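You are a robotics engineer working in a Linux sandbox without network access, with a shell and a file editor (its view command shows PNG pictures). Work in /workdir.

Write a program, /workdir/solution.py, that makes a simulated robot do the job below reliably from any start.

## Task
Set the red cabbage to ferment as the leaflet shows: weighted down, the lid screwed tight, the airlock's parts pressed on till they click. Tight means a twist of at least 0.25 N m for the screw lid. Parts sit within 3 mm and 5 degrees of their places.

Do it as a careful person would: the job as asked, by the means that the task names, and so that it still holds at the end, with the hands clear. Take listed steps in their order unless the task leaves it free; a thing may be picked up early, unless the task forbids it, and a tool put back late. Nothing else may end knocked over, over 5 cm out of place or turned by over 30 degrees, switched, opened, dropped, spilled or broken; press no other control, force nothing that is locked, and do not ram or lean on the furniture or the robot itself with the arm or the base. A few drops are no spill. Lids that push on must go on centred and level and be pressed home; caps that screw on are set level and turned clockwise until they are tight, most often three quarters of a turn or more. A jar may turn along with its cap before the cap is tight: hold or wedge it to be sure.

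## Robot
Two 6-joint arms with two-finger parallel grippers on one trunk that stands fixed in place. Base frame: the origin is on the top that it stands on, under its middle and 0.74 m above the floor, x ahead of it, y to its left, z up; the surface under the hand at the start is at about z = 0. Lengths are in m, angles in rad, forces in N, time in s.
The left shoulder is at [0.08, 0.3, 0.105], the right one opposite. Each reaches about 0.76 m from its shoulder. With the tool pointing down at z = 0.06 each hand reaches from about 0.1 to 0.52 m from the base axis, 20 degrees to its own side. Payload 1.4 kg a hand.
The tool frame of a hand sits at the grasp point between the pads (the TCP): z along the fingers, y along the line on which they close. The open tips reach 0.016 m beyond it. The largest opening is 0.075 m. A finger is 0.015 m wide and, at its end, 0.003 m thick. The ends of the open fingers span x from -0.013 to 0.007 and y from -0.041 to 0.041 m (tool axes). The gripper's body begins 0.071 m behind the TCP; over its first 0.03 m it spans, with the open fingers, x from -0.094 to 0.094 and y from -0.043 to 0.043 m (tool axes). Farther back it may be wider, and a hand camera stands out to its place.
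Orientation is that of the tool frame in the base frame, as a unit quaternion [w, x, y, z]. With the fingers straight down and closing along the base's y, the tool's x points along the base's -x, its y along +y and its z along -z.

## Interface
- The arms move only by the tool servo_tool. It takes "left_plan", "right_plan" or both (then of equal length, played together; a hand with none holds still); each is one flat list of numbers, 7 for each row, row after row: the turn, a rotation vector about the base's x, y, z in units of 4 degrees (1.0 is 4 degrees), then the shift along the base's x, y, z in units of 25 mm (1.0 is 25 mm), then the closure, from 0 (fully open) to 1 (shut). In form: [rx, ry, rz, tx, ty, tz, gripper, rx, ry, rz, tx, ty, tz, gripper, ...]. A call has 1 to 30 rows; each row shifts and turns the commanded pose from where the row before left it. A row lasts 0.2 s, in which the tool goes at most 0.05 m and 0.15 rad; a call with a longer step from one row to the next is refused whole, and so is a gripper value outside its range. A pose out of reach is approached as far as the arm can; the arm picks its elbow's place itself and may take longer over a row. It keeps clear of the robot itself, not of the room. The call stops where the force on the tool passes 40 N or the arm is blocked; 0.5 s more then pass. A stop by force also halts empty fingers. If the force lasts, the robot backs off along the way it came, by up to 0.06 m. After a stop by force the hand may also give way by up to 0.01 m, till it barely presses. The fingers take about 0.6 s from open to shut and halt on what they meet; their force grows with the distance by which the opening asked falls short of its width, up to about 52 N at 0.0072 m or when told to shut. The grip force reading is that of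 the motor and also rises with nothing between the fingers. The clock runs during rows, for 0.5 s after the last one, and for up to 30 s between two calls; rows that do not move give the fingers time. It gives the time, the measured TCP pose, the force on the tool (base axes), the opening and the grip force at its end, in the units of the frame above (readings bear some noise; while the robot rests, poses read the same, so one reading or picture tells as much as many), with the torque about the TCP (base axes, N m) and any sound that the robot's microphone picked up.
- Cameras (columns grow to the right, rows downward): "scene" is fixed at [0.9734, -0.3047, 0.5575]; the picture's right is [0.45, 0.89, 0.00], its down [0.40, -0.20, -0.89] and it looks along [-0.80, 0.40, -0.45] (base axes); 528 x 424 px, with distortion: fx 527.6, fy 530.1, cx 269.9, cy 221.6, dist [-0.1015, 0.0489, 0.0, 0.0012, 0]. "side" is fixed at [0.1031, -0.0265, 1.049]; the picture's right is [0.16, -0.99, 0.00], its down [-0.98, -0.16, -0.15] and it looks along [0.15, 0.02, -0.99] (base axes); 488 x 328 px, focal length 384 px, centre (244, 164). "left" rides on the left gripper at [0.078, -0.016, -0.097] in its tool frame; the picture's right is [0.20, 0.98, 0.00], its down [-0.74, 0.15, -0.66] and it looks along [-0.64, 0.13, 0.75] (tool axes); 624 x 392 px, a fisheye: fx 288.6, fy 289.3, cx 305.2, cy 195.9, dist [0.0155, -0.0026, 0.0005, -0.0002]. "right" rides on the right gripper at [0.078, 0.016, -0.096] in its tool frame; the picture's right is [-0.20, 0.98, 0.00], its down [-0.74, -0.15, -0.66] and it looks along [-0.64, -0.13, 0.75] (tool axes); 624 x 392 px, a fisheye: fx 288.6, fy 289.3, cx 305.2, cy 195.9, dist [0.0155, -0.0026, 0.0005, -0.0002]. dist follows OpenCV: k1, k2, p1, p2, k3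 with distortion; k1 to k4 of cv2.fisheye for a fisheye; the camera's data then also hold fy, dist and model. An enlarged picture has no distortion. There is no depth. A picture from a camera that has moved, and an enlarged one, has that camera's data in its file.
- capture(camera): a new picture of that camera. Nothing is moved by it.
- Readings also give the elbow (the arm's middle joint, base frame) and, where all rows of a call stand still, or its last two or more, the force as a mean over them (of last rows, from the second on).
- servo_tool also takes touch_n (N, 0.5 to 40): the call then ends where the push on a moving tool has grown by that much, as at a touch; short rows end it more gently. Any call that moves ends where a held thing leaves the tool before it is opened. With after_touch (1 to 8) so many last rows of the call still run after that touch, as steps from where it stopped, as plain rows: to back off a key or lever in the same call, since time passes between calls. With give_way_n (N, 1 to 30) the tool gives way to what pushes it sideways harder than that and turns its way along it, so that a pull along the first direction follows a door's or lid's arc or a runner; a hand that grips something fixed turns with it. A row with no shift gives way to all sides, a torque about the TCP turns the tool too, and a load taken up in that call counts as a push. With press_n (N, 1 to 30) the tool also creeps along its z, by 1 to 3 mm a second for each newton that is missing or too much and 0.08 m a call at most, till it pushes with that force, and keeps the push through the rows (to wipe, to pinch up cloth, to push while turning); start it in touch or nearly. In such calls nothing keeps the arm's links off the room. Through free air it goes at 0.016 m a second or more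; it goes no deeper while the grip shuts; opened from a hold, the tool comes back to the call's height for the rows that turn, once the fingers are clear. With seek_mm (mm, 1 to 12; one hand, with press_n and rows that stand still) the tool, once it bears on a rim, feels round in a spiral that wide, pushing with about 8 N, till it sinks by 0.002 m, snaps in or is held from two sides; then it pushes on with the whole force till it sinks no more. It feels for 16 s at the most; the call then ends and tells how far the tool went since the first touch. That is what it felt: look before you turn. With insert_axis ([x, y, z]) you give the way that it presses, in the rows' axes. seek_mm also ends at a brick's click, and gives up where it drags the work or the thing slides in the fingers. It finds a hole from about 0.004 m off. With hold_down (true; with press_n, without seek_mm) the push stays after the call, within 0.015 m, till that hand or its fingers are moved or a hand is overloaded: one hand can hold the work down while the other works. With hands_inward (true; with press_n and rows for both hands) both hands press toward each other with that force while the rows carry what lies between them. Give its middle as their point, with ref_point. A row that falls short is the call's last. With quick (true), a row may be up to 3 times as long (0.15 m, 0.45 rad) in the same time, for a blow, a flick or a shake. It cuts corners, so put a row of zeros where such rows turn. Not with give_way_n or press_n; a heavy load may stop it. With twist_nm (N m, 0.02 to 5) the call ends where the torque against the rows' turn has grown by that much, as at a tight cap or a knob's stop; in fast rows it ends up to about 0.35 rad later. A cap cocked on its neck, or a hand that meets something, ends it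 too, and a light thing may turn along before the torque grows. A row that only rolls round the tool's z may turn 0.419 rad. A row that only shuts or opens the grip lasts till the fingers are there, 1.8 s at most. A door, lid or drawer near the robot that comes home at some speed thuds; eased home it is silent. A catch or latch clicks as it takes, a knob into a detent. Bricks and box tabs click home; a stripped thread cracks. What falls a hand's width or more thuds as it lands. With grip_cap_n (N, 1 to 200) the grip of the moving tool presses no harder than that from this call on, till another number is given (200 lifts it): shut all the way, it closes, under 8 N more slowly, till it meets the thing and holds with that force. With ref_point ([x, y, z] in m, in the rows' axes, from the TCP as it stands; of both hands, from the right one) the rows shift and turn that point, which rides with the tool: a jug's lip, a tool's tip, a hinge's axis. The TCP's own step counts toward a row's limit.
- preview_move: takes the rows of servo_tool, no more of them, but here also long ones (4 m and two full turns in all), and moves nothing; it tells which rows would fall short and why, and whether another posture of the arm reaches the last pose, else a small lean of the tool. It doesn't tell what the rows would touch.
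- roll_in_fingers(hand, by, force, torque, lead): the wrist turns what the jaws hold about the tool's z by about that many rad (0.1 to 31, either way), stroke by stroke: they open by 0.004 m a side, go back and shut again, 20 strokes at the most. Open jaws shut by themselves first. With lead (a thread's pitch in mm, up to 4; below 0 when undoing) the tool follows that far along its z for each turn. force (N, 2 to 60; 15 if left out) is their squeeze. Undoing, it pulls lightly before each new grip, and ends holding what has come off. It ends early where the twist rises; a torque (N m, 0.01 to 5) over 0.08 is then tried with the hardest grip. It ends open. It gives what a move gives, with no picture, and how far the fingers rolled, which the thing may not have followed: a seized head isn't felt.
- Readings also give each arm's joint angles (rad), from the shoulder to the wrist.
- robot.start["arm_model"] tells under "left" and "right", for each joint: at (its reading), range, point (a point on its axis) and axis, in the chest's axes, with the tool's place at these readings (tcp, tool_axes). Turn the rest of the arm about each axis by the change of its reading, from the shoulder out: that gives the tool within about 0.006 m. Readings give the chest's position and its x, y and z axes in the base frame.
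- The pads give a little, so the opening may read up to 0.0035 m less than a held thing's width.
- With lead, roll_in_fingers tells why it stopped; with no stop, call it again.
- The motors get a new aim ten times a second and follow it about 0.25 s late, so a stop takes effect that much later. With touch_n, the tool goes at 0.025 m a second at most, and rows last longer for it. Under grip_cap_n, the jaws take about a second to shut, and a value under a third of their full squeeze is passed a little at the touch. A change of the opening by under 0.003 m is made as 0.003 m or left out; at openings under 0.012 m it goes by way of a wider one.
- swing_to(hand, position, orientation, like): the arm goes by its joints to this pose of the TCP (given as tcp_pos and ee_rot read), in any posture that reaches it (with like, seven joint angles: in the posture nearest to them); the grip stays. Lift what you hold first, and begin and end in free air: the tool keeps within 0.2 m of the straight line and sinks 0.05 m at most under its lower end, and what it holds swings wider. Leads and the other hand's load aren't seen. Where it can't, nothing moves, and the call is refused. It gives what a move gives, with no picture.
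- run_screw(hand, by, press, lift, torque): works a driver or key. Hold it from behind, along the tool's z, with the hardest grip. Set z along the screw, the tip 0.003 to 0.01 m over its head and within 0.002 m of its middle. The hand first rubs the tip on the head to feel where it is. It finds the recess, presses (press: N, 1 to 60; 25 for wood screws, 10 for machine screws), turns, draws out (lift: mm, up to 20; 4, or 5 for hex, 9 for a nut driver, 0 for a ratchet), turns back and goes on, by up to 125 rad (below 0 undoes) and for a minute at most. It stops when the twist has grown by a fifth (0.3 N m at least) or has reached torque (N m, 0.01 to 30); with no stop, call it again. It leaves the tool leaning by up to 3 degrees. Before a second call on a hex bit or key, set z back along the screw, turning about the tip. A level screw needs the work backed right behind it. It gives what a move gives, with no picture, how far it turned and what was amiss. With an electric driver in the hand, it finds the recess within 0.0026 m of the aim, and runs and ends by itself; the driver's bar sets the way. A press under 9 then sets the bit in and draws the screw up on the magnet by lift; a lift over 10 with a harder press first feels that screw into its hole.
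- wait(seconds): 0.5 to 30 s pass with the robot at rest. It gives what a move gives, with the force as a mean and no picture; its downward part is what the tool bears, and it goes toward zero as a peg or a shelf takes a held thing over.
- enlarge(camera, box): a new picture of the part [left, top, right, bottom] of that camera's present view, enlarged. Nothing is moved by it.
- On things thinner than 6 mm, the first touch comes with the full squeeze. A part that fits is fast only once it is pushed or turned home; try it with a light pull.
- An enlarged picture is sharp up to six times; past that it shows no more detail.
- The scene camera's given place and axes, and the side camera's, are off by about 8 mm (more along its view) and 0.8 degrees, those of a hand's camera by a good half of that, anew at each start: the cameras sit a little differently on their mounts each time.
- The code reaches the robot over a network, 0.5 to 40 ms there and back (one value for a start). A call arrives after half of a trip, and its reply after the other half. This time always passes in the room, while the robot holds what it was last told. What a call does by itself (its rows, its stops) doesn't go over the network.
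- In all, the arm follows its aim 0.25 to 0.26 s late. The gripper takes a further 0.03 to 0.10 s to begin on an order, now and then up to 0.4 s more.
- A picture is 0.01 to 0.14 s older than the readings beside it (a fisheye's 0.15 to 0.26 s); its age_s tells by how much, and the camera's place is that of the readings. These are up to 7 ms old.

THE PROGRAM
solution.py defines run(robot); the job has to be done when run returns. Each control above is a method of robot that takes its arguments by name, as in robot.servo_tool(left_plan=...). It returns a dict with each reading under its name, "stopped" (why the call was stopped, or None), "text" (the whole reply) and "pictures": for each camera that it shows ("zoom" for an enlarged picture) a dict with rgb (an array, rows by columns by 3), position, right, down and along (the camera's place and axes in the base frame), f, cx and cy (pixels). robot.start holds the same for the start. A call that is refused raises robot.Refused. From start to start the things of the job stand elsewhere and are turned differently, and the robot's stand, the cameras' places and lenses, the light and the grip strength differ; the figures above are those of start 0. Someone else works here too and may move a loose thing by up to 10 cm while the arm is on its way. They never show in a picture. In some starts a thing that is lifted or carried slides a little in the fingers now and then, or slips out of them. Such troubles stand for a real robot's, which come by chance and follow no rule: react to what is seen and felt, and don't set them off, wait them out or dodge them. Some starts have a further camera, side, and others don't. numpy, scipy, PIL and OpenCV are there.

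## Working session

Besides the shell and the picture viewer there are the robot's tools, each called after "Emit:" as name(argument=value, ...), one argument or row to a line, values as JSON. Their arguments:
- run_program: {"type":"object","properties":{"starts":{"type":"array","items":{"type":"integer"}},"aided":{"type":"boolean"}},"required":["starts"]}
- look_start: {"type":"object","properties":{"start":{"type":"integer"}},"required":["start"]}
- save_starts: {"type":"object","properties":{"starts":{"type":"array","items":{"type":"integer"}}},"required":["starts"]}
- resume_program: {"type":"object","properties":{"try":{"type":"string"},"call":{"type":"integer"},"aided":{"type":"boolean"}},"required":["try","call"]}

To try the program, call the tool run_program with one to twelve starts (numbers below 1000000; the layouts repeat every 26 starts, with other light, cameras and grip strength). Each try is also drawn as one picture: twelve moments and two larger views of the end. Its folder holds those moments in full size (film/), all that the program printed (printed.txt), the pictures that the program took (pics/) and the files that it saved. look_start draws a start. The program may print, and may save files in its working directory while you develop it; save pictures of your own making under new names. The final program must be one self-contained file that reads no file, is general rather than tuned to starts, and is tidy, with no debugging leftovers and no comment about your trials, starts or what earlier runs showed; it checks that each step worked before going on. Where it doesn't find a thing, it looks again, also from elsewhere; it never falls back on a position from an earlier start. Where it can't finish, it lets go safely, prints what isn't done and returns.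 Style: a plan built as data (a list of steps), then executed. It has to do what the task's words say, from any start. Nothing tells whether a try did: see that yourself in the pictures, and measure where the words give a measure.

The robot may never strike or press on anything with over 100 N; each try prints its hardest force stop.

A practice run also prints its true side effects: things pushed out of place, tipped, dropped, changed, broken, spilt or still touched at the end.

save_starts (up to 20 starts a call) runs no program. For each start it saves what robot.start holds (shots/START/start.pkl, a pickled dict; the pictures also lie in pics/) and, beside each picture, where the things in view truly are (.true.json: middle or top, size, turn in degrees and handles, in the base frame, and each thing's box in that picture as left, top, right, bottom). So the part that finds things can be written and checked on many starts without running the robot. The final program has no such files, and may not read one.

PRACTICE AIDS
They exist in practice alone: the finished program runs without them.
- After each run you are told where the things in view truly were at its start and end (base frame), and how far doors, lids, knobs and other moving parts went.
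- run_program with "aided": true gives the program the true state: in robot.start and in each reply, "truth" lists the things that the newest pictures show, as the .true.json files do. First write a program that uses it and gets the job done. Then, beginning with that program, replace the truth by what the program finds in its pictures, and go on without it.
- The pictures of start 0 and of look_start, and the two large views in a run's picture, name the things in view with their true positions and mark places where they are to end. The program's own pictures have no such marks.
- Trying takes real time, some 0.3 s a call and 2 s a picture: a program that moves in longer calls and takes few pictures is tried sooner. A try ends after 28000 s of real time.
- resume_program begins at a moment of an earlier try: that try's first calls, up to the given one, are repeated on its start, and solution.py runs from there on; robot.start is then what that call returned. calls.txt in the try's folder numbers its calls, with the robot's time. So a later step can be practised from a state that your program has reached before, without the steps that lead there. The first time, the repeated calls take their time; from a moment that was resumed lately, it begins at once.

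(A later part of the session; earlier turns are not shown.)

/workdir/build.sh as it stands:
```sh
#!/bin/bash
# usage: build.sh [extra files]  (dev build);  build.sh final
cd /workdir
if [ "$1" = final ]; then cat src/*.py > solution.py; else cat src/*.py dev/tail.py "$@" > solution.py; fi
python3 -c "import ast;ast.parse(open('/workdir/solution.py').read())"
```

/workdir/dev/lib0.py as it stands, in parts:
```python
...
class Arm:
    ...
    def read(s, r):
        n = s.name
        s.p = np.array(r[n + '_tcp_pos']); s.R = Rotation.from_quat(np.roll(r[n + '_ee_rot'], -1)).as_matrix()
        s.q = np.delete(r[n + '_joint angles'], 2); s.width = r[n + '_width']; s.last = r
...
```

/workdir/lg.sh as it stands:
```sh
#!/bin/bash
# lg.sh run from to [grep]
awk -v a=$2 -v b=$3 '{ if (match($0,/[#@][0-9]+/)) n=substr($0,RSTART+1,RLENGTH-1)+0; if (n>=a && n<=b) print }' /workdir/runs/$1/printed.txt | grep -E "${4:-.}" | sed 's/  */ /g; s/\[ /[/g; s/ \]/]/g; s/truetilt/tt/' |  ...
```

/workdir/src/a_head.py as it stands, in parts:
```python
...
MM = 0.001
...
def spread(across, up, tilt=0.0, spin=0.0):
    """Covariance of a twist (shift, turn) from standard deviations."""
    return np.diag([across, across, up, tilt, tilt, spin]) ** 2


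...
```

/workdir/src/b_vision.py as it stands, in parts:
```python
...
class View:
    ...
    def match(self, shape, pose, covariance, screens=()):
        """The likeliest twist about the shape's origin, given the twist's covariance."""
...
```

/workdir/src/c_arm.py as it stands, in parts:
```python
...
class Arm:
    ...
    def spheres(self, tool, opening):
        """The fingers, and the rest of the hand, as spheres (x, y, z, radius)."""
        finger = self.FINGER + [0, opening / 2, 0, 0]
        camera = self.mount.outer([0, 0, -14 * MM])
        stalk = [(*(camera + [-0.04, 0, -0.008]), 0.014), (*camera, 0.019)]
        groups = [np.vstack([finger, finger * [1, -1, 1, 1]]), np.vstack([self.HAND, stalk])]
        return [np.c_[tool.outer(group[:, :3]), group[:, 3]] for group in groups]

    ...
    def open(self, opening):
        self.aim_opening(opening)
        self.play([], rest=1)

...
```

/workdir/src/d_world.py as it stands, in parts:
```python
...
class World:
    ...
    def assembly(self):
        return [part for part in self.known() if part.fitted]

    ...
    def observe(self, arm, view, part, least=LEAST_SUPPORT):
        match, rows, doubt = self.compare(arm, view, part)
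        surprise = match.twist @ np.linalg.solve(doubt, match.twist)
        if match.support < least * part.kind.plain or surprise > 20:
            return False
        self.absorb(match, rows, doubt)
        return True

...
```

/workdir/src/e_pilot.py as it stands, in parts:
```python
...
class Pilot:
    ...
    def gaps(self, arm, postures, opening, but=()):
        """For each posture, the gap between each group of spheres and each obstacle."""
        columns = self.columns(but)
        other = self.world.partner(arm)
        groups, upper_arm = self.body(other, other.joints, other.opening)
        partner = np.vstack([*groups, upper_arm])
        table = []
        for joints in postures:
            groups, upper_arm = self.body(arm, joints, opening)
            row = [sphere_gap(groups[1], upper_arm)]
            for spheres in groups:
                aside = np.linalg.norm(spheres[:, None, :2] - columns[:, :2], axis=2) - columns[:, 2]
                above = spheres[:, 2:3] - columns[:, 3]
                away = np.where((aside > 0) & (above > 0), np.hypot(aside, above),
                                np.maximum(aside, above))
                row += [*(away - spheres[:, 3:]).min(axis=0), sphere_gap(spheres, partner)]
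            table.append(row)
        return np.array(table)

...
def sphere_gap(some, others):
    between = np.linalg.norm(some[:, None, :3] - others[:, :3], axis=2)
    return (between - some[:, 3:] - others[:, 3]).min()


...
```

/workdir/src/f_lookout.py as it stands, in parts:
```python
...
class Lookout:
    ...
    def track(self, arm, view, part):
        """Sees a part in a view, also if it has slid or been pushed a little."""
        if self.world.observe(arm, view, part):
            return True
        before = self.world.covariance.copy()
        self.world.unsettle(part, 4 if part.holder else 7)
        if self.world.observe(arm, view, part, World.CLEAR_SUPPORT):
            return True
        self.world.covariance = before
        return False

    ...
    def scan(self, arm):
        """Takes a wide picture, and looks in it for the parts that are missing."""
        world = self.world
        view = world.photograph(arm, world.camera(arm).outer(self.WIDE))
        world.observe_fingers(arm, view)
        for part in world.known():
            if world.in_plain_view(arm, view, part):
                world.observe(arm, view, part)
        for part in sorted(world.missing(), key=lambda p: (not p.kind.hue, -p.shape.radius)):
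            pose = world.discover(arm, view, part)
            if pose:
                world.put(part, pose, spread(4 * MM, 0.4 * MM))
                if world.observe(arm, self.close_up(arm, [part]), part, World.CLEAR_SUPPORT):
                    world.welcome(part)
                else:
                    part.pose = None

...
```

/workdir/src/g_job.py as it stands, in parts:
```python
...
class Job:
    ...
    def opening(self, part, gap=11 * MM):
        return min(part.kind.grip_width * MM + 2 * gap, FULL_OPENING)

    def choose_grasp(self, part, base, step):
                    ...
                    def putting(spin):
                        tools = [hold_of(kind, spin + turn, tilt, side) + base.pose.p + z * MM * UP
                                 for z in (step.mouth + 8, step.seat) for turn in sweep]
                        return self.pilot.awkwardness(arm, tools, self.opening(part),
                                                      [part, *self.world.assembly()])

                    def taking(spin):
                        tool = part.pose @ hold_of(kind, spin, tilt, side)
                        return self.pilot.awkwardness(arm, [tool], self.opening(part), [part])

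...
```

Emit:
run_program(
  starts=[0,3,18,7],
  aided=true,
)

```text
start 0: the program ran to its end; ended at 146 s after 118 calls; force stops 0; side effects: none; picture: runs/013_start0/film.png
truly, at the start (base frame, m): red cabbage jar middle [0.336, 0.066, 0.092], turned -90.0 degrees; press plate middle [0.411, 0.181, 0.034], turned -90.0 degrees; stoneware weight middle [0.428, 0.289, 0.02], turned -90.0 degrees; stoneware weight middle [0.343, 0.289, 0.02], turned -90.0 degrees; silicone gasket middle [0.261, 0.181, 0.017], turned -90.0 degrees; month ring middle [0.251, 0.291, 0.017], turned -90.0 degrees; airlock float middle [0.311, -0.234, 0.028], turned -90.0 degrees; screw lid middle [0.406, -0.188, 0.034], turned -90.0 degrees; rubber bung middle [0.232, -0.158, 0.039], turned -90.0 degrees; airlock cup middle [0.232, -0.215, 0.056], turned -90.0 degrees; airlock cap middle [0.306, -0.153, 0.018], turned -90.0 degrees; blue t-shirt middle [0.299, -0.478, 0.044], its own corners (two of the hem, then the upper outer ends) [[0.308, -0.572, 0.003], [0.281, -0.468, 0.002], [0.428, -0.559, 0.012], [0.24, -0.547, 0.001]], the middle of its top edge [0.332, -0.368, 0.005], 12% lying open; airlock block middle [0.232, -0.188, 0.026], turned -90.0 degrees; beech work board middle [0.336, 0.034, 0.006], turned -90.0 degrees; folded blue t-shirt middle [0.617, -0.461, 0.009], turned -1.0 degrees; folded blue t-shirt middle [0.622, -0.478, 0.029], turned 1.0 degrees
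truly, at the end (base frame, m): red cabbage jar middle [0.336, 0.066, 0.092], turned -90.0 degrees; press plate middle [0.337, 0.068, 0.146], turned -110.0 degrees; stoneware weight middle [0.337, 0.068, 0.151], turned -127.0 degrees; stoneware weight middle [0.336, 0.067, 0.136], turned -124.0 degrees; silicone gasket middle [0.336, 0.067, 0.172], turned -78.0 degrees; month ring middle [0.251, 0.291, 0.017], turned -90.0 degrees; airlock float middle [0.311, -0.234, 0.028], turned -90.0 degrees; screw lid middle [0.406, -0.188, 0.034], turned -90.0 degrees; rubber bung middle [0.232, -0.158, 0.039], turned -90.0 degrees; airlock cup middle [0.232, -0.215, 0.056], turned -90.0 degrees; airlock cap middle [0.306, -0.153, 0.018], turned -90.0 degrees; beech work board middle [0.336, 0.034, 0.006], turned -90.0 degrees; airlock block middle [0.232, -0.188, 0.026], turned -90.0 degrees; cabbage leaflet middle [0.629, -0.003, 0.133], turned -83.0 degrees; blue t-shirt middle [0.299, -0.478, 0.044], its own corners (two of the hem, then the upper outer ends) [[0.308, -0.572, 0.003], [0.281, -0.468, 0.002], [0.428, -0.559, 0.012], [0.24, -0.547, 0.001]], the middle of its top edge [0.332, -0.368, 0.005], 12% lying open
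------------------------------------------------------------------------------------------------------------------------------------------------------------------------------------------------------------------------------------------------------------------------------------------------------------------------------------------------------------------------------------------------------------------------------------------------------------------------------------------------------------------------------------------------------------------------------------------------------------------------------------------------------------------------------------------------------------------------------------------------------------------------------------------------------------------------------------------------------------------------------------------------------------------------------------------------------------------------------------------------------------------------------------------------------------------------------------------------------------------------------------------------------------------------------------------------------------------------------------------------------------------------------------------------------------------------------------------------------------------------------------------------------------------------------------------------------------------------------------------------------------------------------------------------------------------------------------------------------------------------------------------------------------------------------------------------------------------------------------------------------------------------------------------------------------------------------------------------------------------------------------------------------------------------------------------------------------------------------------------------------------------------------------------------------------------------------------------------------------------------------------------------------------------------------------------------------------------------------------------------------------------------------------------------------------------------------------------------------------------------------------------------------------------------------------------------------------------------------------------------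---------------------------------------------------------------------------------------------------

start 3: the program ran to its end; ended at 138 s after 108 calls; force stops 0; side effects: none; picture: runs/013_start3/film.png
truly, at the start (base frame, m): red cabbage jar middle [0.257, 0.047, 0.092], turned -89.0 degrees; press plate middle [0.331, 0.163, 0.034], turned -89.0 degrees; stoneware weight middle [0.347, 0.271, 0.02], turned -89.0 degrees; stoneware weight middle [0.262, 0.27, 0.02], turned -89.0 degrees; silicone gasket middle [0.181, 0.161, 0.017], turned -89.0 degrees; month ring middle [0.17, 0.271, 0.017], turned -89.0 degrees; airlock float middle [0.236, -0.253, 0.028], turned -89.0 degrees; screw lid middle [0.33, -0.206, 0.034], turned -89.0 degrees; rubber bung middle [0.156, -0.178, 0.039], turned -89.0 degrees; airlock cup middle [0.157, -0.235, 0.056], turned -89.0 degrees; airlock cap middle [0.23, -0.172, 0.018], turned -89.0 degrees; airlock block middle [0.156, -0.208, 0.026], turned -89.0 degrees; blue t-shirt middle [0.249, -0.528, 0.044], its own corners (two of the hem, then the upper outer ends) [[0.258, -0.622, 0.003], [0.231, -0.518, 0.002], [0.378, -0.609, 0.012], [0.19, -0.597, 0.001]], the middle of its top edge [0.282, -0.418, 0.005], 12% lying open; cabbage leaflet middle [0.553, 0.035, 0.133], turned -99.0 degrees; folded blue t-shirt middle [0.567, -0.511, 0.009], turned -1.0 degrees; folded blue t-shirt middle [0.572, -0.528, 0.029], turned 1.0 degrees
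truly, at the end (base frame, m): red cabbage jar middle [0.257, 0.047, 0.092], turned -89.0 degrees; press plate middle [0.259, 0.047, 0.146], turned -115.0 degrees; stoneware weight middle [0.259, 0.048, 0.151], turned -135.0 degrees; stoneware weight middle [0.258, 0.046, 0.136], turned -149.0 degrees; silicone gasket middle [0.257, 0.047, 0.17], turned -133.0 degrees; month ring middle [0.17, 0.271, 0.017], turned -89.0 degrees; airlock float middle [0.236, -0.253, 0.028], turned -89.0 degrees; screw lid middle [0.33, -0.206, 0.034], turned -89.0 degrees; rubber bung middle [0.156, -0.178, 0.039], turned -89.0 degrees; airlock cup middle [0.157, -0.235, 0.056], turned -89.0 degrees; airlock cap middle [0.23, -0.172, 0.018], turned -89.0 degrees; beech work board middle [0.258, 0.015, 0.006], turned -89.0 degrees; airlock block middle [0.156, -0.208, 0.026], turned -89.0 degrees; cabbage leaflet middle [0.553, 0.035, 0.133], turned -99.0 degrees
--------------------------------------------------------------------------------------------------------------------------------------------------------------------------------------------------------------------------------------------------------------------------------------------------------------------------------------------------------------------------------------------------------------------------------------------------------------------------------------------------------------------------------------------------------------------------------------------------------------------------------------------------------------------------------------------------------------------------------------------------------------------------------------------------------------------------------------------------------------------------------------------------------------------------------------------------------------------------------------------------------------------------------------------------------------------------------------------------------------------------------------------------------------------------------------------------------------------------------------------------------------------------------------------------------------------------------------------------------------------------------------------------------------------------------------------------------------------------------------------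-------------------------------------------------------------------------------------------------------------------------------------------------------------------------------------------------------------------------------------------------------------------------------------------------------------------------------------------------------------------------------------------------------------------------------------------------------------------------------------------------------------------------------------------------------------------------------------------------------------------------------------------------------------------------------------------------------------------------------------------------------------------------------------------------------------------------------------------------------------------------------------------------------------------------------------------------------------------------------------------------------------------------------------------------------------------------------------------------------

start 18: the program ran to its end; ended at 135 s after 108 calls; force stops 0; side effects: none; picture: runs/013_start18/film.png
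truly, at the start (base frame, m): red cabbage jar middle [0.368, 0.057, 0.092], turned -89.0 degrees; press plate middle [0.442, 0.173, 0.034], turned -89.0 degrees; stoneware weight middle [0.457, 0.281, 0.02], turned -89.0 degrees; stoneware weight middle [0.372, 0.28, 0.02], turned -89.0 degrees; silicone gasket middle [0.292, 0.171, 0.017], turned -89.0 degrees; month ring middle [0.28, 0.281, 0.017], turned -89.0 degrees; airlock float middle [0.348, -0.243, 0.028], turned -89.0 degrees; screw lid middle [0.442, -0.196, 0.034], turned -89.0 degrees; rubber bung middle [0.267, -0.169, 0.039], turned -89.0 degrees; airlock cup middle [0.268, -0.226, 0.056], turned -89.0 degrees; airlock cap middle [0.341, -0.162, 0.018], turned -89.0 degrees; airlock block middle [0.268, -0.199, 0.026], turned -89.0 degrees; blue t-shirt middle [0.299, -0.528, 0.044], its own corners (two of the hem, then the upper outer ends) [[0.308, -0.622, 0.003], [0.281, -0.518, 0.002], [0.428, -0.609, 0.012], [0.24, -0.597, 0.001]], the middle of its top edge [0.332, -0.418, 0.005], 12% lying open; beech work board middle [0.369, 0.025, 0.006], turned -89.0 degrees; cabbage leaflet middle [0.63, -0.049, 0.133], turned -87.0 degrees; folded blue t-shirt middle [0.617, -0.511, 0.009], turned -1.0 degrees
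truly, at the end (base frame, m): red cabbage jar middle [0.368, 0.057, 0.092], turned -89.0 degrees; press plate middle [0.368, 0.059, 0.146], turned -108.0 degrees; stoneware weight middle [0.368, 0.06, 0.151], turned -122.0 degrees; stoneware weight middle [0.369, 0.06, 0.136], turned -121.0 degrees; silicone gasket middle [0.368, 0.058, 0.173], turned -78.0 degrees; month ring middle [0.28, 0.281, 0.017], turned -89.0 degrees; airlock float middle [0.348, -0.243, 0.028], turned -89.0 degrees; screw lid middle [0.442, -0.196, 0.034], turned -89.0 degrees; rubber bung middle [0.267, -0.169, 0.039], turned -89.0 degrees; airlock cup middle [0.268, -0.226, 0.056], turned -89.0 degrees; airlock cap middle [0.341, -0.162, 0.018], turned -89.0 degrees; beech work board middle [0.369, 0.025, 0.006], turned -89.0 degrees; airlock block middle [0.268, -0.199, 0.026], turned -89.0 degrees; cabbage leaflet middle [0.63, -0.049, 0.133], turned -87.0 degrees; blue t-shirt middle [0.299, -0.528, 0.044], its own corners (two of the hem, then the upper outer ends) [[0.308, -0.622, 0.003], [0.281, -0.518, 0.002], [0.428, -0.609, 0.012], [0.24, -0.597, 0.001]], the middle of its top edge [0.332, -0.418, 0.005], 12% lying open
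------------------------------------------------------------------------------------------------------------------------------------------------------------------------------------------------------------------------------------------------------------------------------------------------------------------------------------------------------------------------------------------------------------------------------------------------------------------------------------------------------------------------------------------------------------------------------------------------------------------------------------------------------------------------------------------------------------------------------------------------------------------------------------------------------------------------------------------------------------------------------------------------------------------------------------------------------------------------------------------------------------------------------------------------------------------------------------------------------------------------------------------------------------------------------------------------------------------------------------------------------------------------------------------------------------------------------------------------------------------------------------------------------------------------------------------------------------------------------------------------------------------------------------------------------------------------------------------------------------------------------------------------------------------------------------------------------------------------------------------------------------------------------------------------------------------------------------------------------------------------------------------------------------------------------------------------------------------------------------------------------------------------------------------------------------------------------------------------------------------------------------------------------------------------------------------------------------------------------------------------------------------------------------------------------------------------------------------------------------------------------------------------------------------------------------------------------------------------------------------------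---------------------------------------------------------------------------------------------------

start 7: the program ran to its end; ended at 137 s after 116 calls; force stops 0; side effects: none; picture: runs/013_start7/film.png
truly, at the start (base frame, m): red cabbage jar middle [0.308, 0.053, 0.092], turned -88.0 degrees; press plate middle [0.378, 0.171, 0.034], turned -88.0 degrees; stoneware weight middle [0.391, 0.28, 0.02], turned -88.0 degrees; stoneware weight middle [0.306, 0.276, 0.02], turned -88.0 degrees; silicone gasket middle [0.228, 0.165, 0.017], turned -88.0 degrees; month ring middle [0.214, 0.275, 0.017], turned -88.0 degrees; airlock float middle [0.295, -0.247, 0.028], turned -88.0 degrees; screw lid middle [0.388, -0.198, 0.034], turned -88.0 degrees; rubber bung middle [0.213, -0.175, 0.039], turned -88.0 degrees; airlock cup middle [0.215, -0.232, 0.056], turned -88.0 degrees; airlock cap middle [0.287, -0.167, 0.018], turned -88.0 degrees; airlock block middle [0.214, -0.205, 0.026], turned -88.0 degrees; blue t-shirt middle [0.299, -0.528, 0.044], its own corners (two of the hem, then the upper outer ends) [[0.308, -0.622, 0.003], [0.281, -0.518, 0.002], [0.428, -0.609, 0.012], [0.24, -0.597, 0.001]], the middle of its top edge [0.332, -0.418, 0.005], 12% lying open; beech work board middle [0.309, 0.021, 0.006], turned -88.0 degrees; folded blue t-shirt middle [0.617, -0.511, 0.009], turned -1.0 degrees; folded blue t-shirt middle [0.622, -0.528, 0.029], turned 1.0 degrees
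truly, at the end (base frame, m): red cabbage jar middle [0.308, 0.053, 0.092], turned -88.0 degrees; press plate middle [0.308, 0.055, 0.146], turned -110.0 degrees; stoneware weight middle [0.308, 0.056, 0.151], turned -129.0 degrees; stoneware weight middle [0.308, 0.056, 0.136], turned -126.0 degrees; silicone gasket middle [0.308, 0.054, 0.17], turned -76.0 degrees; month ring middle [0.214, 0.275, 0.017], turned -88.0 degrees; airlock float middle [0.295, -0.247, 0.028], turned -88.0 degrees; screw lid middle [0.388, -0.198, 0.034], turned -88.0 degrees; rubber bung middle [0.213, -0.175, 0.039], turned -88.0 degrees; airlock cup middle [0.215, -0.232, 0.056], turned -88.0 degrees; airlock cap middle [0.287, -0.167, 0.018], turned -88.0 degrees; beech work board middle [0.309, 0.021, 0.006], turned -88.0 degrees; airlock block middle [0.214, -0.205, 0.026], turned -88.0 degrees; cabbage leaflet middle [0.613, 0.024, 0.133], turned -85.0 degrees
------------------------------------------------------------------------------------------------------------------------------------------------------------------------------------------------------------------------------------------------------------------------------------------------------------------------------------------------------------------------------------------------------------------------------------------------------------------------------------------------------------------------------------------------------------------------------------------------------------------------------------------------------------------------------------------------------------------------------------------------------------------------------------------------------------------------------------------------------------------------------------------------------------------------------------------------------------------------------------------------------------------------------------------------------------------------------------------------------------------------------------------------------------------------------------------------------------------------------------------------------------------------------------------------------------------------------------------------------------------------------------------------------------------------------------------------------------------------------------------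---------------------------------------------------------------------------------------------------------------------------------------------------------------------------------------------------------------------------------------------------------------------------------------------------------------------------------------------------------------------------------------------------------------------------------------------------------------------------------------------------------------------------------------------------------------------------------------------------------------------------------------------------------------------------------------------------------------------------------------------------------------------------------------------------------------------------------------------------------------------------------------------------------------------------------------------------------------------------------------------------------------------------------------------------------------------------------------------------------
```

```bash
cd /workdir; for s in 0 3 18 7; do echo "--- $s"; grep -E "SETBACK|MISS|grasp " runs/013_start$s/printed.txt | cut -c1-150 | grep -v "in carry_out\|choose_grasp after"; grep -E "^  #" runs/013_start$s/printed.txt | tail -1 | cut -c1-30; done
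```

```text
--- 0
    @14 r lid MISS s0.72 x27 tw[-5.1 11.9 21.9][-0.   1.6 -1.2] at[ 390.  -202.5   12. ] lean[0. 0.] err[-16.  -14.5  -0.1] truetilt 0 yaw -90.0
    @19 l jar MISS s0.61 x31 tw[-4.1  9.5  8. ][-1.8  1.7  0. ] at[347.1  61.2  11.8] lean[0. 0.] err[11.1 -4.8 -0.2] truetilt 0 yaw -90.0
   grasp left tilt 20 spin -19
   grasp left tilt 15 spin -3
   grasp left tilt 15 spin -2
   grasp left tilt 15 spin -30
    @114 r jar MISS s0.51 x25 tw[ 0.   3.  -3.1][-1.3  0.1 -0. ] at[344.   62.2  11.7] lean[0. 0.] err[ 8.  -3.8 -0.3] truetilt 0 yaw -90.0
    @118 l jar MISS s0.37 x21 tw[ 4.3  3.  -2. ][ 0.  -0.2 -0.3] at[341.   58.2  13.1] lean[0. 0.] err[ 5.  -7.8  1.1] truetilt 0 yaw -90.0
    @118 l gasket MISS s0.90 x27 tw[-3.4 -0.4  1.9][0.3 0.6 1.5] at[342.3  67.  166.4] lean[ 2.4 -0.7] err[ 6.5 -0.1 -0.8] truetilt 2 yaw -78.0
   grasp left tilt 40 spin -85
!! SETBACK in take no free way for the hand
   grasp left tilt 40 spin -85
!! SETBACK in take no free way for the hand
   grasp left tilt 40 spin -85
!! SETBACK in take no free way for the hand
  #116 t146/259 l n4 d[ 0.   0
--- 3
    @4 l bung MISS s0.29 x7 tw[-2.9  3.7 -1.1][-2.2 -1.  -1.1] at[480. 100.  26.] lean[0. 0.] err[324. 278.   0.] truetilt 0 yaw -89.0
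    @5 l float MISS s0.29 x3 tw[-2.2 -3.1  6.9][ 0.3 -0.5 -0.6] at[467.5 102.5  12. ] lean[0. 0.] err[231.5 355.5  -0.5] truetilt 0 yaw -89.0
   grasp left tilt 20 spin -27
   grasp left tilt 15 spin 7
   grasp left tilt 15 spin -6
   grasp left tilt 20 spin -4
   grasp left tilt 35 spin -77
!! SETBACK in take no free way for the hand
   grasp left tilt 35 spin -77
!! SETBACK in take no free way for the hand
   grasp left tilt 35 spin -77
!! SETBACK in take no free way for the hand
  #106 t138/246 l n4 d[ 0.   0
--- 18
    @14 r lid MISS s0.69 x27 tw[-5.3 14.2 19.1][-0.5  0.9 -1.1] at[ 435.  -177.5   12. ] lean[0. 0.] err[-7.  18.5 -0.1] truetilt 0 yaw -89.0
    @19 r jar MISS s0.68 x59 tw[16.  32.3 28.7][-2.9  4.2 -4.5] at[387.9  57.2  11.8] lean[0. 0.] err[19.9  0.2 -0.2] truetilt 0 yaw -89.0
   grasp left tilt 25 spin -18
    @31 r jar MISS s0.49 x40 tw[17.4  7.9 15.2][-1.8  1.2 -0.8] at[386.5  57.   11.8] lean[0. 0.] err[18.5 -0.  -0.2] truetilt 0 yaw -89.0
    @31 r plate MISS s0.67 x21 tw[18.6  2.4  6.2][ 0.3  1.2 -0.4] at[384.7  56.1 196.5] lean[0.1 0.2] err[18.7  0.2  0.9] truetilt 0 yaw -109.0
    @44 l plate MISS s0.85 x22 tw[1.  0.3 2.6][-0.7  0.2  0.8] at[384.5  66.9 124.8] lean[0.1 0.6] err[16.6  8.1  0.2] truetilt 0 yaw -108.0
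   grasp left tilt 20 spin -3
   grasp left tilt 20 spin -2
   grasp left tilt 20 spin -27
   grasp left tilt 40 spin -65
!! SETBACK in take no free way for the hand
   grasp left tilt 40 spin -65
!! SETBACK in take no free way for the hand
   grasp left tilt 40 spin -65
!! SETBACK in take no free way for the hand
  #106 t135/242 l n4 d[ 0.   0
--- 7
    @5 l cap MISS s0.18 x2 tw[-0.4  0.4  1.4][-0.2 -0.3 -0.8] at[280.  40.  12.] lean[0. 0.] err[ -7.  207.   -0.1] truetilt 0 yaw -88.0
    @6 l lid MISS s0.40 x68 tw[-8.3  8.2 28.8][-0.1  0.5 -1.3] at[305.  55.  12.] lean[0. 0.] err[-83.  253.   -0.1] truetilt 0 yaw -88.0
   grasp left tilt 20 spin -22
   grasp left tilt 20 spin -5
   grasp left tilt 20 spin -4
   grasp left tilt 20 spin -53
   grasp left tilt 35 spin -56
!! SETBACK in take no free way for the hand
   grasp left tilt 35 spin -56
!! SETBACK in take no free way for the hand
   grasp left tilt 35 spin -56
!! SETBACK in take no free way for the hand
  #114 t137/241 l n4 d[ 0.   0
```

```bash
cd /workdir && W=190 ./lg.sh 013_start18 1 48 "@"
```

```text
 @2 fingers True [5.1 -3.3 -3.4]
 @3 l jar ok s0.49 x1 tw[-0.1 -17.6 -12.5][1.6 -0. -0.5] at[391.4 56.3 12.] lean[0. 0.] err[23.4 -0.7 -0.] tt 0 yaw -89.0
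 @4 l gasket ok s0.87 x8 tw[-3.6 -3.3 -9.9][-0.3 1.1 0.2] at[314.9 168.6 12.1] lean[0. 0.] err[22.9 -2.4 -0.1] tt 0 yaw -89.0
 @5 l ring ok s0.65 x5 tw[-1.5 1.8 -1.8][1. -0. 0.1] at[302.4 278.9 12.1] lean[0. 0.] err[22.4 -2.1 -0.1] tt 0 yaw -89.0
 @6 l plate ok s0.89 x4 tw[-6.5 3.2 0.5][-0.6 -0.3 0.5] at[465.6 176.2 12.1] lean[0. 0.] err[23.6 3.2 -0.6] tt 0 yaw -89.0
 @7 l weight 1 ok s0.88 x0 tw[-0.1 0.9 1.5][-0.2 0. 0.3] at[393.3 281.7 12.] lean[0. 0.] err[21.3 1.7 -0.7] tt 0 yaw -89.0
 @8 l weight 2 ok s0.86 x0 tw[-0.9 -0.2 -1.4][-0.2 0.2 0.1] at[478.9 284.8 12.] lean[0. 0.] err[21.9 3.8 -0.7] tt 0 yaw -89.0
 @10 fingers True [-0.2 -6.4 -3.3]
 @11 r cap ok s0.74 x12 tw[-3.9 2. -19.7][-2.7 -0.3 -3.1] at[355.7 -141.5 12.] lean[0. 0.] err[14.7 20.5 -0.1] tt 0 yaw -89.0
 @12 r bung ok s0.82 x1 tw[-0.3 0.9 1.1][-1. -0.2 0.1] at[280.6 -152.3 26.] lean[0. 0.] err[13.6 16.7 0.] tt 0 yaw -89.0
 @13 r float ok s0.86 x1 tw[-1.1 -0.4 -3.4][-0.6 -0.5 -0.] at[367. -221.2 12.] lean[0. 0.] err[19. 21.8 -0.5] tt 0 yaw -89.0
 @14 r lid MISS s0.69 x27 tw[-5.3 14.2 19.1][-0.5 0.9 -1.1] at[435. -177.5 12.] lean[0. 0.] err[-7. 18.5 -0.1] tt 0 yaw -89.0
 @15 r cup ok s0.60 x1 tw[-1.8 0.6 -2.4][-0.4 -0.1 -0.3] at[285. -208.6 19.] lean[0. 0.] err[17. 17.4 -0.5] tt 0 yaw -89.0
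 @17 fingers True [5.1 -3.2 -3.3]
 @17 l jar ok s0.53 x12 tw[-6.7 7.3 6.9][-0.7 0.7 0.1] at[393.8 56.8 11.8] lean[0. 0.] err[25.8 -0.2 -0.2] tt 0 yaw -89.0
 @17 l plate ok s0.74 x3 tw[1.9 1.4 1.3][0.1 -0.2 0.4] at[464.6 175.5 12.1] lean[0. 0.] err[22.6 2.5 -0.6] tt 0 yaw -89.0
 @17 l gasket ok s0.95 x3 tw[0.4 1.4 0.7][0.1 0.1 -0.2] at[314. 170.7 12.] lean[0. 0.] err[22. -0.3 -0.2] tt 0 yaw -89.0
 @17 l bung ok s0.35 x8 tw[13.2 -2.9 2.5][0.2 1.2 -0.9] at[284. -150.8 26.] lean[0. 0.] err[17. 18.2 -0.] tt 0 yaw -89.0
 @19 fingers True [-0.2 -6.5 -3.5]
 @19 r jar MISS s0.68 x59 tw[16. 32.3 28.7][-2.9 4.2 -4.5] at[387.9 57.2 11.8] lean[0. 0.] err[19.9 0.2 -0.2] tt 0 yaw -89.0
 @19 r bung ok s0.53 x17 tw[5.4 13. 11.8][-0.7 0.2 0.] at[282. -150.4 26.] lean[0. 0.] err[15. 18.6 -0.] tt 0 yaw -89.0
 @19 r cup ok s0.52 x4 tw[-0.6 0.4 1.9][0.2 -0.6 -0.5] at[284.8 -207.5 19.] lean[0. 0.] err[16.8 18.5 -0.5] tt 0 yaw -89.0
 @19 r cap ok s0.71 x1 tw[0. 1. -0.2][-0.1 -0. 0.] at[355.2 -140.9 12.] lean[0. 0.] err[14.2 21.1 -0.1] tt 0 yaw -89.0
 @20 r lid ok s0.70 x2 tw[-0. -0.2 1.][0.2 -0.2 -0.4] at[457. -169.7 11.9] lean[0. 0.] err[15. 26.3 -0.2] tt 0 yaw -89.0
 @23 l plate ok s0.90 x3 tw[6. -1.9 -1.4][-0.6 -0.1 0.1] at[460.5 174.1 12.1] lean[0. 0.] err[18.5 1.1 -0.6] tt 0 yaw -89.0
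 @25 l plate ok s0.89 x1 tw[-0.6 -0.1 0.8][-0.5 -0.1 -0.] at[460.8 173.6 12.] lean[0. 0.] err[18.8 0.6 -0.6] tt 0 yaw -89.0
 @31 r jar MISS s0.49 x40 tw[17.4 7.9 15.2][-1.8 1.2 -0.8] at[386.5 57. 11.8] lean[0. 0.] err[18.5 -0. -0.2] tt 0 yaw -89.0
 @31 r jar ok s0.46 x12 tw[17.3 7.1 16.5][-1.5 0.3 -0.6] at[380.8 78.1 11.1] lean[0. 0.] err[12.8 21.1 -0.9] tt 0 yaw -89.0
 @31 r plate MISS s0.67 x21 tw[18.6 2.4 6.2][0.3 1.2 -0.4] at[384.7 56.1 196.5] lean[0.1 0.2] err[18.7 0.2 0.9] tt 0 yaw -109.0
 @31 r plate ok s0.67 x10 tw[18.6 2.3 6.2][0.2 -0.2 0.1] at[376.2 68.9 197.9] lean[0.2 0.4] err[10.3 13.1 2.3] tt 0 yaw -109.0
 @32 l plate ok s0.85 x12 tw[-3.6 3.2 10.4][-0.1 0.2 -0.3] at[382.7 63.7 197.2] lean[0.3 0.4] err[16.8 7.8 1.6] tt 0 yaw -109.0
 @32 l jar ok s0.43 x10 tw[-5.2 1.9 -1.5][-0.4 -0. -0.2] at[385.8 66.8 11.8] lean[0. 0.] err[17.8 9.8 -0.2] tt 0 yaw -89.0
 @35 r jar ok s0.46 x2 tw[0.6 0.3 2.1][-0.3 -0. -0.1] at[385.9 67.5 11.6] lean[0. 0.] err[17.9 10.5 -0.4] tt 0 yaw -89.0
 @35 r plate ok s0.76 x2 tw[1.7 -0.6 -0.3][0.4 0.3 -0.1] at[384.4 67.4 180.6] lean[0.4 0.1] err[16.6 8.5 1.] tt 0 yaw -109.0
 @36 l plate ok s0.79 x1 tw[0.1 0.1 0.8][-0.1 0.1 0.2] at[385.5 67.4 180.3] lean[0.3 -0.1] err[17.6 8.4 0.7] tt 0 yaw -109.0
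 @36 l jar ok s0.41 x10 tw[-1.9 -1.5 -1.6][0.1 0. -0.1] at[385.9 66.8 11.6] lean[0. 0.] err[17.9 9.8 -0.4] tt 0 yaw -89.0
 @40 r jar ok s0.44 x2 tw[0.6 1. 0.6][-0.4 0. 0.2] at[385.8 66.6 11.5] lean[0. 0.] err[17.8 9.6 -0.5] tt 0 yaw -89.0
 @40 r plate ok s0.83 x1 tw[2.4 -1.3 0.3][0.5 0.2 0.1] at[384.4 67.3 125.1] lean[0.3 0.6] err[16.5 8.5 0.4] tt 0 yaw -108.0
 @43 r jar ok s0.44 x1 tw[0.5 0.3 0.4][-0.2 0. 0.1] at[386.1 66.3 11.6] lean[0. 0.] err[18.1 9.3 -0.4] tt 0 yaw -89.0
 @43 r plate ok s0.81 x2 tw[1.8 -0.2 -0.2][0.5 -0.1 -0.3] at[384.7 67.3 124.7] lean[0.1 0.6] err[16.7 8.5 0.1] tt 0 yaw -108.0
 @44 l jar ok s0.39 x10 tw[-2.9 -1.1 -3.6][1.2 -0. -0.4] at[385.9 65.9 11.7] lean[0. 0.] err[17.9 8.9 -0.3] tt 0 yaw -89.0
 @44 l plate MISS s0.85 x22 tw[1. 0.3 2.6][-0.7 0.2 0.8] at[384.5 66.9 124.8] lean[0.1 0.6] err[16.6 8.1 0.2] tt 0 yaw -108.0
 @44 l plate ok s0.85 x4 tw[1. 0.3 2.7][-0.8 0.3 0.8] at[387.1 66.6 124.2] lean[-0.4 0.4] err[18.9 7.7 -0.4] tt 0 yaw -108.0
 @46 l weight 1 ok s0.86 x5 tw[5.5 -3.1 -3.][-0.3 0. 0.2] at[388.8 285.4 11.9] lean[0. 0.] err[16.8 5.4 -0.8] tt 0 yaw -89.0
 @48 l weight 1 ok s0.88 x1 tw[1.1 0.3 1.3][-0.3 -0. -0.] at[389.5 286.5 11.9] lean[0. 0.] err[17.5 6.5 -0.8] tt 0 yaw -89.0
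```

```bash
cd /workdir && cat > dev/ed.py <<'EOF'
def sub(f, a, b):
    f = '/workdir/src/' + f if '/' not in f else f
    s = open(f).read(); assert s.count(a) == 1, (f, a, s.count(a)); open(f, 'w').write(s.replace(a, b))
EOF
PYTHONPATH=dev python3 - <<'EOF'
from ed import sub
sub('e_pilot.py', """                row += [*(away - spheres[:, 3:]).min(axis=0), sphere_gap(spheres, partner)]
""", """                row += [*(away - spheres[:, 3:]).min(axis=0)]
                row += [] if other in but else [sphere_gap(spheres, partner)]
""")
sub('g_job.py', "[part, *self.world.assembly()])", "[part, *self.world.arms, *self.world.assembly()])")
sub('g_job.py', "self.opening(part), [part])", "self.opening(part), [part, *self.world.arms])")
sub('f_lookout.py', """                world.observe(arm, view, part)
        for part in sorted""", """                world.observe(arm, view, part, 0.55)
        for part in sorted""")
sub('f_lookout.py', "spread(4 * MM, 0.4 * MM))", "spread(8 * MM, 0.4 * MM))")
EOF
./build.sh
```

```text
(no output)
```

Emit:
run_program(
  starts=[0,3,18,7],
  aided=true,
)

```text
start 0: the program ran to its end; ended at 104 s after 78 calls; force stops 0; side effects: none; picture: runs/014_start0/film.png
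truly, at the start (base frame, m): red cabbage jar middle [0.336, 0.066, 0.092], turned -90.0 degrees; press plate middle [0.411, 0.181, 0.034], turned -90.0 degrees; stoneware weight middle [0.428, 0.289, 0.02], turned -90.0 degrees; stoneware weight middle [0.343, 0.289, 0.02], turned -90.0 degrees; silicone gasket middle [0.261, 0.181, 0.017], turned -90.0 degrees; month ring middle [0.251, 0.291, 0.017], turned -90.0 degrees; airlock float middle [0.311, -0.234, 0.028], turned -90.0 degrees; screw lid middle [0.406, -0.188, 0.034], turned -90.0 degrees; rubber bung middle [0.232, -0.158, 0.039], turned -90.0 degrees; airlock cup middle [0.232, -0.215, 0.056], turned -90.0 degrees; airlock cap middle [0.306, -0.153, 0.018], turned -90.0 degrees; blue t-shirt middle [0.299, -0.478, 0.044], its own corners (two of the hem, then the upper outer ends) [[0.308, -0.572, 0.003], [0.281, -0.468, 0.002], [0.428, -0.559, 0.012], [0.24, -0.547, 0.001]], the middle of its top edge [0.332, -0.368, 0.005], 12% lying open; airlock block middle [0.232, -0.188, 0.026], turned -90.0 degrees; beech work board middle [0.336, 0.034, 0.006], turned -90.0 degrees; folded blue t-shirt middle [0.617, -0.461, 0.009], turned -1.0 degrees; folded blue t-shirt middle [0.622, -0.478, 0.029], turned 1.0 degrees
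truly, at the end (base frame, m): red cabbage jar middle [0.336, 0.066, 0.092], turned -90.0 degrees; press plate middle [0.335, 0.067, 0.146], turned -111.0 degrees; stoneware weight middle [0.413, 0.203, 0.02], turned -88.0 degrees; stoneware weight middle [0.335, 0.068, 0.137], turned -127.0 degrees; silicone gasket middle [0.261, 0.181, 0.017], turned -90.0 degrees; month ring middle [0.251, 0.291, 0.017], turned -90.0 degrees; airlock float middle [0.311, -0.234, 0.028], turned -90.0 degrees; screw lid middle [0.406, -0.188, 0.034], turned -90.0 degrees; rubber bung middle [0.232, -0.158, 0.039], turned -90.0 degrees; airlock cup middle [0.232, -0.215, 0.056], turned -90.0 degrees; airlock cap middle [0.306, -0.153, 0.018], turned -90.0 degrees; airlock block middle [0.232, -0.188, 0.026], turned -90.0 degrees; beech work board middle [0.336, 0.034, 0.006], turned -90.0 degrees; cabbage leaflet middle [0.629, -0.003, 0.133], turned -83.0 degrees; blue t-shirt middle [0.299, -0.478, 0.044], its own corners (two of the hem, then the upper outer ends) [[0.308, -0.572, 0.003], [0.281, -0.468, 0.002], [0.428, -0.559, 0.012], [0.24, -0.547, 0.001]], the middle of its top edge [0.332, -0.368, 0.005], 12% lying open
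------------------------------------------------------------------------------------------------------------------------------------------------------------------------------------------------------------------------------------------------------------------------------------------------------------------------------------------------------------------------------------------------------------------------------------------------------------------------------------------------------------------------------------------------------------------------------------------------------------------------------------------------------------------------------------------------------------------------------------------------------------------------------------------------------------------------------------------------------------------------------------------------------------------------------------------------------------------------------------------------------------------------------------------------------------------------------------------------------------------------------------------------------------------------------------------------------------------------------------------------------------------------------------------------------------------------------------------------------------------------------------------------------------------------------------------------------------------------------------------------------------------------------------------------------------------------------------------------------------------------------------------------------------------------------------------------------------------------------------------------------------------------------------------------------------------------------------------------------------------------------------------------------------------------------------------------------------------------------------------------------------------------------------------------------------------------------------------------------------------------------------------------------------------------------------------------------------------------------------------------------------------------------------------------------------------------------------------------------------------------------------------------------------------------------------------------------------------------------------------------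---------------------------------------------------------------------------------------------------

start 3: the program ran to its end; ended at 391 s after 292 calls; force stops 0; side effects: none; picture: runs/014_start3/film.png
truly, at the start (base frame, m): red cabbage jar middle [0.257, 0.047, 0.092], turned -89.0 degrees; press plate middle [0.331, 0.163, 0.034], turned -89.0 degrees; stoneware weight middle [0.347, 0.271, 0.02], turned -89.0 degrees; stoneware weight middle [0.262, 0.27, 0.02], turned -89.0 degrees; silicone gasket middle [0.181, 0.161, 0.017], turned -89.0 degrees; month ring middle [0.17, 0.271, 0.017], turned -89.0 degrees; airlock float middle [0.236, -0.253, 0.028], turned -89.0 degrees; screw lid middle [0.33, -0.206, 0.034], turned -89.0 degrees; rubber bung middle [0.156, -0.178, 0.039], turned -89.0 degrees; airlock cup middle [0.157, -0.235, 0.056], turned -89.0 degrees; airlock cap middle [0.23, -0.172, 0.018], turned -89.0 degrees; airlock block middle [0.156, -0.208, 0.026], turned -89.0 degrees; blue t-shirt middle [0.249, -0.528, 0.044], its own corners (two of the hem, then the upper outer ends) [[0.258, -0.622, 0.003], [0.231, -0.518, 0.002], [0.378, -0.609, 0.012], [0.19, -0.597, 0.001]], the middle of its top edge [0.282, -0.418, 0.005], 12% lying open; cabbage leaflet middle [0.553, 0.035, 0.133], turned -99.0 degrees; folded blue t-shirt middle [0.567, -0.511, 0.009], turned -1.0 degrees; folded blue t-shirt middle [0.572, -0.528, 0.029], turned 1.0 degrees
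truly, at the end (base frame, m): red cabbage jar middle [0.251, 0.043, 0.092], turned -97.0 degrees; press plate middle [0.251, 0.044, 0.146], turned -123.0 degrees; stoneware weight middle [0.252, 0.044, 0.151], turned -143.0 degrees; stoneware weight middle [0.252, 0.045, 0.136], turned -157.0 degrees; silicone gasket middle [0.252, 0.043, 0.17], turned -135.0 degrees; month ring middle [0.169, 0.271, 0.017], turned -89.0 degrees; airlock float middle [0.236, -0.253, 0.028], turned -89.0 degrees; screw lid middle [0.251, 0.043, 0.181], turned 170.0 degrees; rubber bung middle [0.156, -0.178, 0.039], turned -89.0 degrees; airlock cup middle [0.156, -0.235, 0.056], turned -89.0 degrees; airlock cap middle [0.23, -0.172, 0.018], turned -89.0 degrees; airlock block middle [0.156, -0.208, 0.026], turned -89.0 degrees; beech work board middle [0.257, 0.015, 0.006], turned -89.0 degrees; cabbage leaflet middle [0.553, 0.035, 0.133], turned -99.0 degrees
-------------------------------------------------------------------------------------------------------------------------------------------------------------------------------------------------------------------------------------------------------------------------------------------------------------------------------------------------------------------------------------------------------------------------------------------------------------------------------------------------------------------------------------------------------------------------------------------------------------------------------------------------------------------------------------------------------------------------------------------------------------------------------------------------------------------------------------------------------------------------------------------------------------------------------------------------------------------------------------------------------------------------------------------------------------------------------------------------------------------------------------------------------------------------------------------------------------------------------------------------------------------------------------------------------------------------------------------------------------------------------------------------------------------------------------------------------------------------------------------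--------------------------------------------------------------------------------------------------------------------------------------------------------------------------------------------------------------------------------------------------------------------------------------------------------------------------------------------------------------------------------------------------------------------------------------------------------------------------------------------------------------------------------------------------------------------------------------------------------------------------------------------------------------------------------------------------------------------------------------------------------------------------------------------------------------------------------------------------------------------------------------------------------------------------------------------------------------------------------------------------------------------------------------------------------------------------------------------------------

start 18: the program ran to its end; ended at 337 s after 261 calls; force stops 0; side effects: none; picture: runs/014_start18/film.png
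truly, at the start (base frame, m): red cabbage jar middle [0.368, 0.057, 0.092], turned -89.0 degrees; press plate middle [0.442, 0.173, 0.034], turned -89.0 degrees; stoneware weight middle [0.457, 0.281, 0.02], turned -89.0 degrees; stoneware weight middle [0.372, 0.28, 0.02], turned -89.0 degrees; silicone gasket middle [0.292, 0.171, 0.017], turned -89.0 degrees; month ring middle [0.28, 0.281, 0.017], turned -89.0 degrees; airlock float middle [0.348, -0.243, 0.028], turned -89.0 degrees; screw lid middle [0.442, -0.196, 0.034], turned -89.0 degrees; rubber bung middle [0.267, -0.169, 0.039], turned -89.0 degrees; airlock cup middle [0.268, -0.226, 0.056], turned -89.0 degrees; airlock cap middle [0.341, -0.162, 0.018], turned -89.0 degrees; airlock block middle [0.268, -0.199, 0.026], turned -89.0 degrees; blue t-shirt middle [0.299, -0.528, 0.044], its own corners (two of the hem, then the upper outer ends) [[0.308, -0.622, 0.003], [0.281, -0.518, 0.002], [0.428, -0.609, 0.012], [0.24, -0.597, 0.001]], the middle of its top edge [0.332, -0.418, 0.005], 12% lying open; beech work board middle [0.369, 0.025, 0.006], turned -89.0 degrees; cabbage leaflet middle [0.63, -0.049, 0.133], turned -87.0 degrees; folded blue t-shirt middle [0.617, -0.511, 0.009], turned -1.0 degrees
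truly, at the end (base frame, m): red cabbage jar middle [0.359, 0.051, 0.092], turned -102.0 degrees; press plate middle [0.358, 0.051, 0.146], turned -124.0 degrees; stoneware weight middle [0.359, 0.052, 0.151], turned -137.0 degrees; stoneware weight middle [0.359, 0.052, 0.136], turned -137.0 degrees; silicone gasket middle [0.359, 0.05, 0.17], turned -92.0 degrees; month ring middle [0.358, 0.052, 0.184], turned -141.0 degrees; airlock float middle [0.348, -0.243, 0.028], turned -89.0 degrees; screw lid middle [0.359, 0.051, 0.181], turned -169.0 degrees; rubber bung middle [0.267, -0.169, 0.039], turned -89.0 degrees; airlock cup middle [0.268, -0.226, 0.056], turned -89.0 degrees; airlock cap middle [0.341, -0.163, 0.018], turned -89.0 degrees; airlock block middle [0.268, -0.199, 0.026], turned -89.0 degrees; beech work board middle [0.369, 0.025, 0.006], turned -89.0 degrees; blue t-shirt middle [0.299, -0.528, 0.044], its own corners (two of the hem, then the upper outer ends) [[0.308, -0.622, 0.003], [0.281, -0.518, 0.002], [0.428, -0.609, 0.012], [0.24, -0.597, 0.001]], the middle of its top edge [0.332, -0.418, 0.005], 12% lying open; cabbage leaflet middle [0.63, -0.049, 0.133], turned -87.0 degrees
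------------------------------------------------------------------------------------------------------------------------------------------------------------------------------------------------------------------------------------------------------------------------------------------------------------------------------------------------------------------------------------------------------------------------------------------------------------------------------------------------------------------------------------------------------------------------------------------------------------------------------------------------------------------------------------------------------------------------------------------------------------------------------------------------------------------------------------------------------------------------------------------------------------------------------------------------------------------------------------------------------------------------------------------------------------------------------------------------------------------------------------------------------------------------------------------------------------------------------------------------------------------------------------------------------------------------------------------------------------------------------------------------------------------------------------------------------------------------------------------------------------------------------------------------------------------------------------------------------------------------------------------------------------------------------------------------------------------------------------------------------------------------------------------------------------------------------------------------------------------------------------------------------------------------------------------------------------------------------------------------------------------------------------------------------------------------------------------------------------------------------------------------------------------------------------------------------------------------------------------------------------------------------------------------------------------------------------------------------------------------------------------------------------------------------------------------------------------------------------------------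---------------------------------------------------------------------------------------------------

start 7: the program ran to its end; ended at 361 s after 277 calls; force stops 0; side effects: none; picture: runs/014_start7/film.png
truly, at the start (base frame, m): red cabbage jar middle [0.308, 0.053, 0.092], turned -88.0 degrees; press plate middle [0.378, 0.171, 0.034], turned -88.0 degrees; stoneware weight middle [0.391, 0.28, 0.02], turned -88.0 degrees; stoneware weight middle [0.306, 0.276, 0.02], turned -88.0 degrees; silicone gasket middle [0.228, 0.165, 0.017], turned -88.0 degrees; month ring middle [0.214, 0.275, 0.017], turned -88.0 degrees; airlock float middle [0.295, -0.247, 0.028], turned -88.0 degrees; screw lid middle [0.388, -0.198, 0.034], turned -88.0 degrees; rubber bung middle [0.213, -0.175, 0.039], turned -88.0 degrees; airlock cup middle [0.215, -0.232, 0.056], turned -88.0 degrees; airlock cap middle [0.287, -0.167, 0.018], turned -88.0 degrees; airlock block middle [0.214, -0.205, 0.026], turned -88.0 degrees; blue t-shirt middle [0.299, -0.528, 0.044], its own corners (two of the hem, then the upper outer ends) [[0.308, -0.622, 0.003], [0.281, -0.518, 0.002], [0.428, -0.609, 0.012], [0.24, -0.597, 0.001]], the middle of its top edge [0.332, -0.418, 0.005], 12% lying open; beech work board middle [0.309, 0.021, 0.006], turned -88.0 degrees; folded blue t-shirt middle [0.617, -0.511, 0.009], turned -1.0 degrees; folded blue t-shirt middle [0.622, -0.528, 0.029], turned 1.0 degrees
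truly, at the end (base frame, m): red cabbage jar middle [0.298, 0.051, 0.092], turned -100.0 degrees; press plate middle [0.298, 0.052, 0.146], turned -123.0 degrees; stoneware weight middle [0.298, 0.053, 0.151], turned -140.0 degrees; stoneware weight middle [0.298, 0.053, 0.136], turned -138.0 degrees; silicone gasket middle [0.298, 0.052, 0.17], turned -101.0 degrees; month ring middle [0.297, 0.052, 0.184], turned -154.0 degrees; airlock float middle [0.295, -0.247, 0.028], turned -88.0 degrees; screw lid middle [0.298, 0.051, 0.181], turned -165.0 degrees; rubber bung middle [0.213, -0.175, 0.039], turned -88.0 degrees; airlock cup middle [0.215, -0.232, 0.056], turned -88.0 degrees; airlock cap middle [0.286, -0.167, 0.018], turned -88.0 degrees; airlock block middle [0.214, -0.205, 0.026], turned -88.0 degrees; beech work board middle [0.309, 0.021, 0.006], turned -88.0 degrees; blue t-shirt middle [0.299, -0.528, 0.044], its own corners (two of the hem, then the upper outer ends) [[0.308, -0.622, 0.003], [0.281, -0.518, 0.002], [0.428, -0.609, 0.012], [0.24, -0.597, 0.001]], the middle of its top edge [0.332, -0.418, 0.005], 12% lying open; cabbage leaflet middle [0.613, 0.024, 0.133], turned -85.0 degrees
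------------------------------------------------------------------------------------------------------------------------------------------------------------------------------------------------------------------------------------------------------------------------------------------------------------------------------------------------------------------------------------------------------------------------------------------------------------------------------------------------------------------------------------------------------------------------------------------------------------------------------------------------------------------------------------------------------------------------------------------------------------------------------------------------------------------------------------------------------------------------------------------------------------------------------------------------------------------------------------------------------------------------------------------------------------------------------------------------------------------------------------------------------------------------------------------------------------------------------------------------------------------------------------------------------------------------------------------------------------------------------------------------------------------------------------------------------------------------------------------------------------------------------------------------------------------------------------------------------------------------------------------------------------------------------------------------------------------------------------------------------------------------------------------------------------------------------------------------------------------------------------------------------------------------------------------------------------------------------------------------------------------------------------------------------------------------------------------------------------------------------------------------------------------------------------------------------------------------------------------------------------------------------------------------------------------------------------------------------------------------------------------------------------------------------------------------------------------------------------------------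---------------------------------------------------------------------------------------------------
```

```bash
cd /workdir; cat > sm.sh <<'EOF'
#!/bin/bash
# summary of setbacks per run prefix
for d in /workdir/runs/$1*; do echo "--- $(basename $d) $(grep -E '^  #[0-9]+ t' $d/printed.txt | tail -1 | cut -c1-18)"; awk '{ if (match($0,/[#@][0-9]+/)) n=substr($0,RSTART+1,RLENGTH-1)+0; if ($0 ~ /^== carry_out/) printf "%s@%d ", $5, n; if ($0 ~ /SETBACK in carry_out/) {sub(/!! SETBACK in carry_out /,""); print "\n   !!" n, $0}; if ($0 ~ /Error|Not done|Refused|^Done/) print "\n" $0 }' $d/printed.txt | cut -c1-200; echo; done
EOF
chmod +x sm.sh; ./sm.sh 014; grep -n "== screw" runs/014_start7/printed.txt
```

```text
--- 014_start0   #77 t104/211 l n
plate@0 weight@41 weight@62 
   !!70 the hand did not get there
weight@70 
   !!71 the weight 2 is not between the fingers
weight@71 
   !!78 the weight 2 is not where it was

--- 014_start18   #260 t337/769 r 
plate@0 weight@39 weight@61 gasket@82 lid@109 ring@207 bung@235 
   !!240 the bung is not where it was
bung@240 
   !!251 the bung is not where it was
bung@251 
   !!261 the bung is not where it was

--- 014_start3   #292 t391/767 l 
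plate@0 weight@53 weight@80 gasket@101 lid@123 ring@235 
   !!248 the ring is not between the fingers
ring@248 
   !!270 the ring is not between the fingers
ring@270 
   !!292 the ring is not between the fingers

--- 014_start7   #276 t361/792 r 
plate@0 weight@46 weight@71 gasket@96 lid@123 ring@225 bung@252 
   !!257 the bung is not where it was
bung@257 
   !!267 the bung is not where it was
bung@267 
   !!277 the bung is not where it was

214:== screw after #141 lid cpu 23
```

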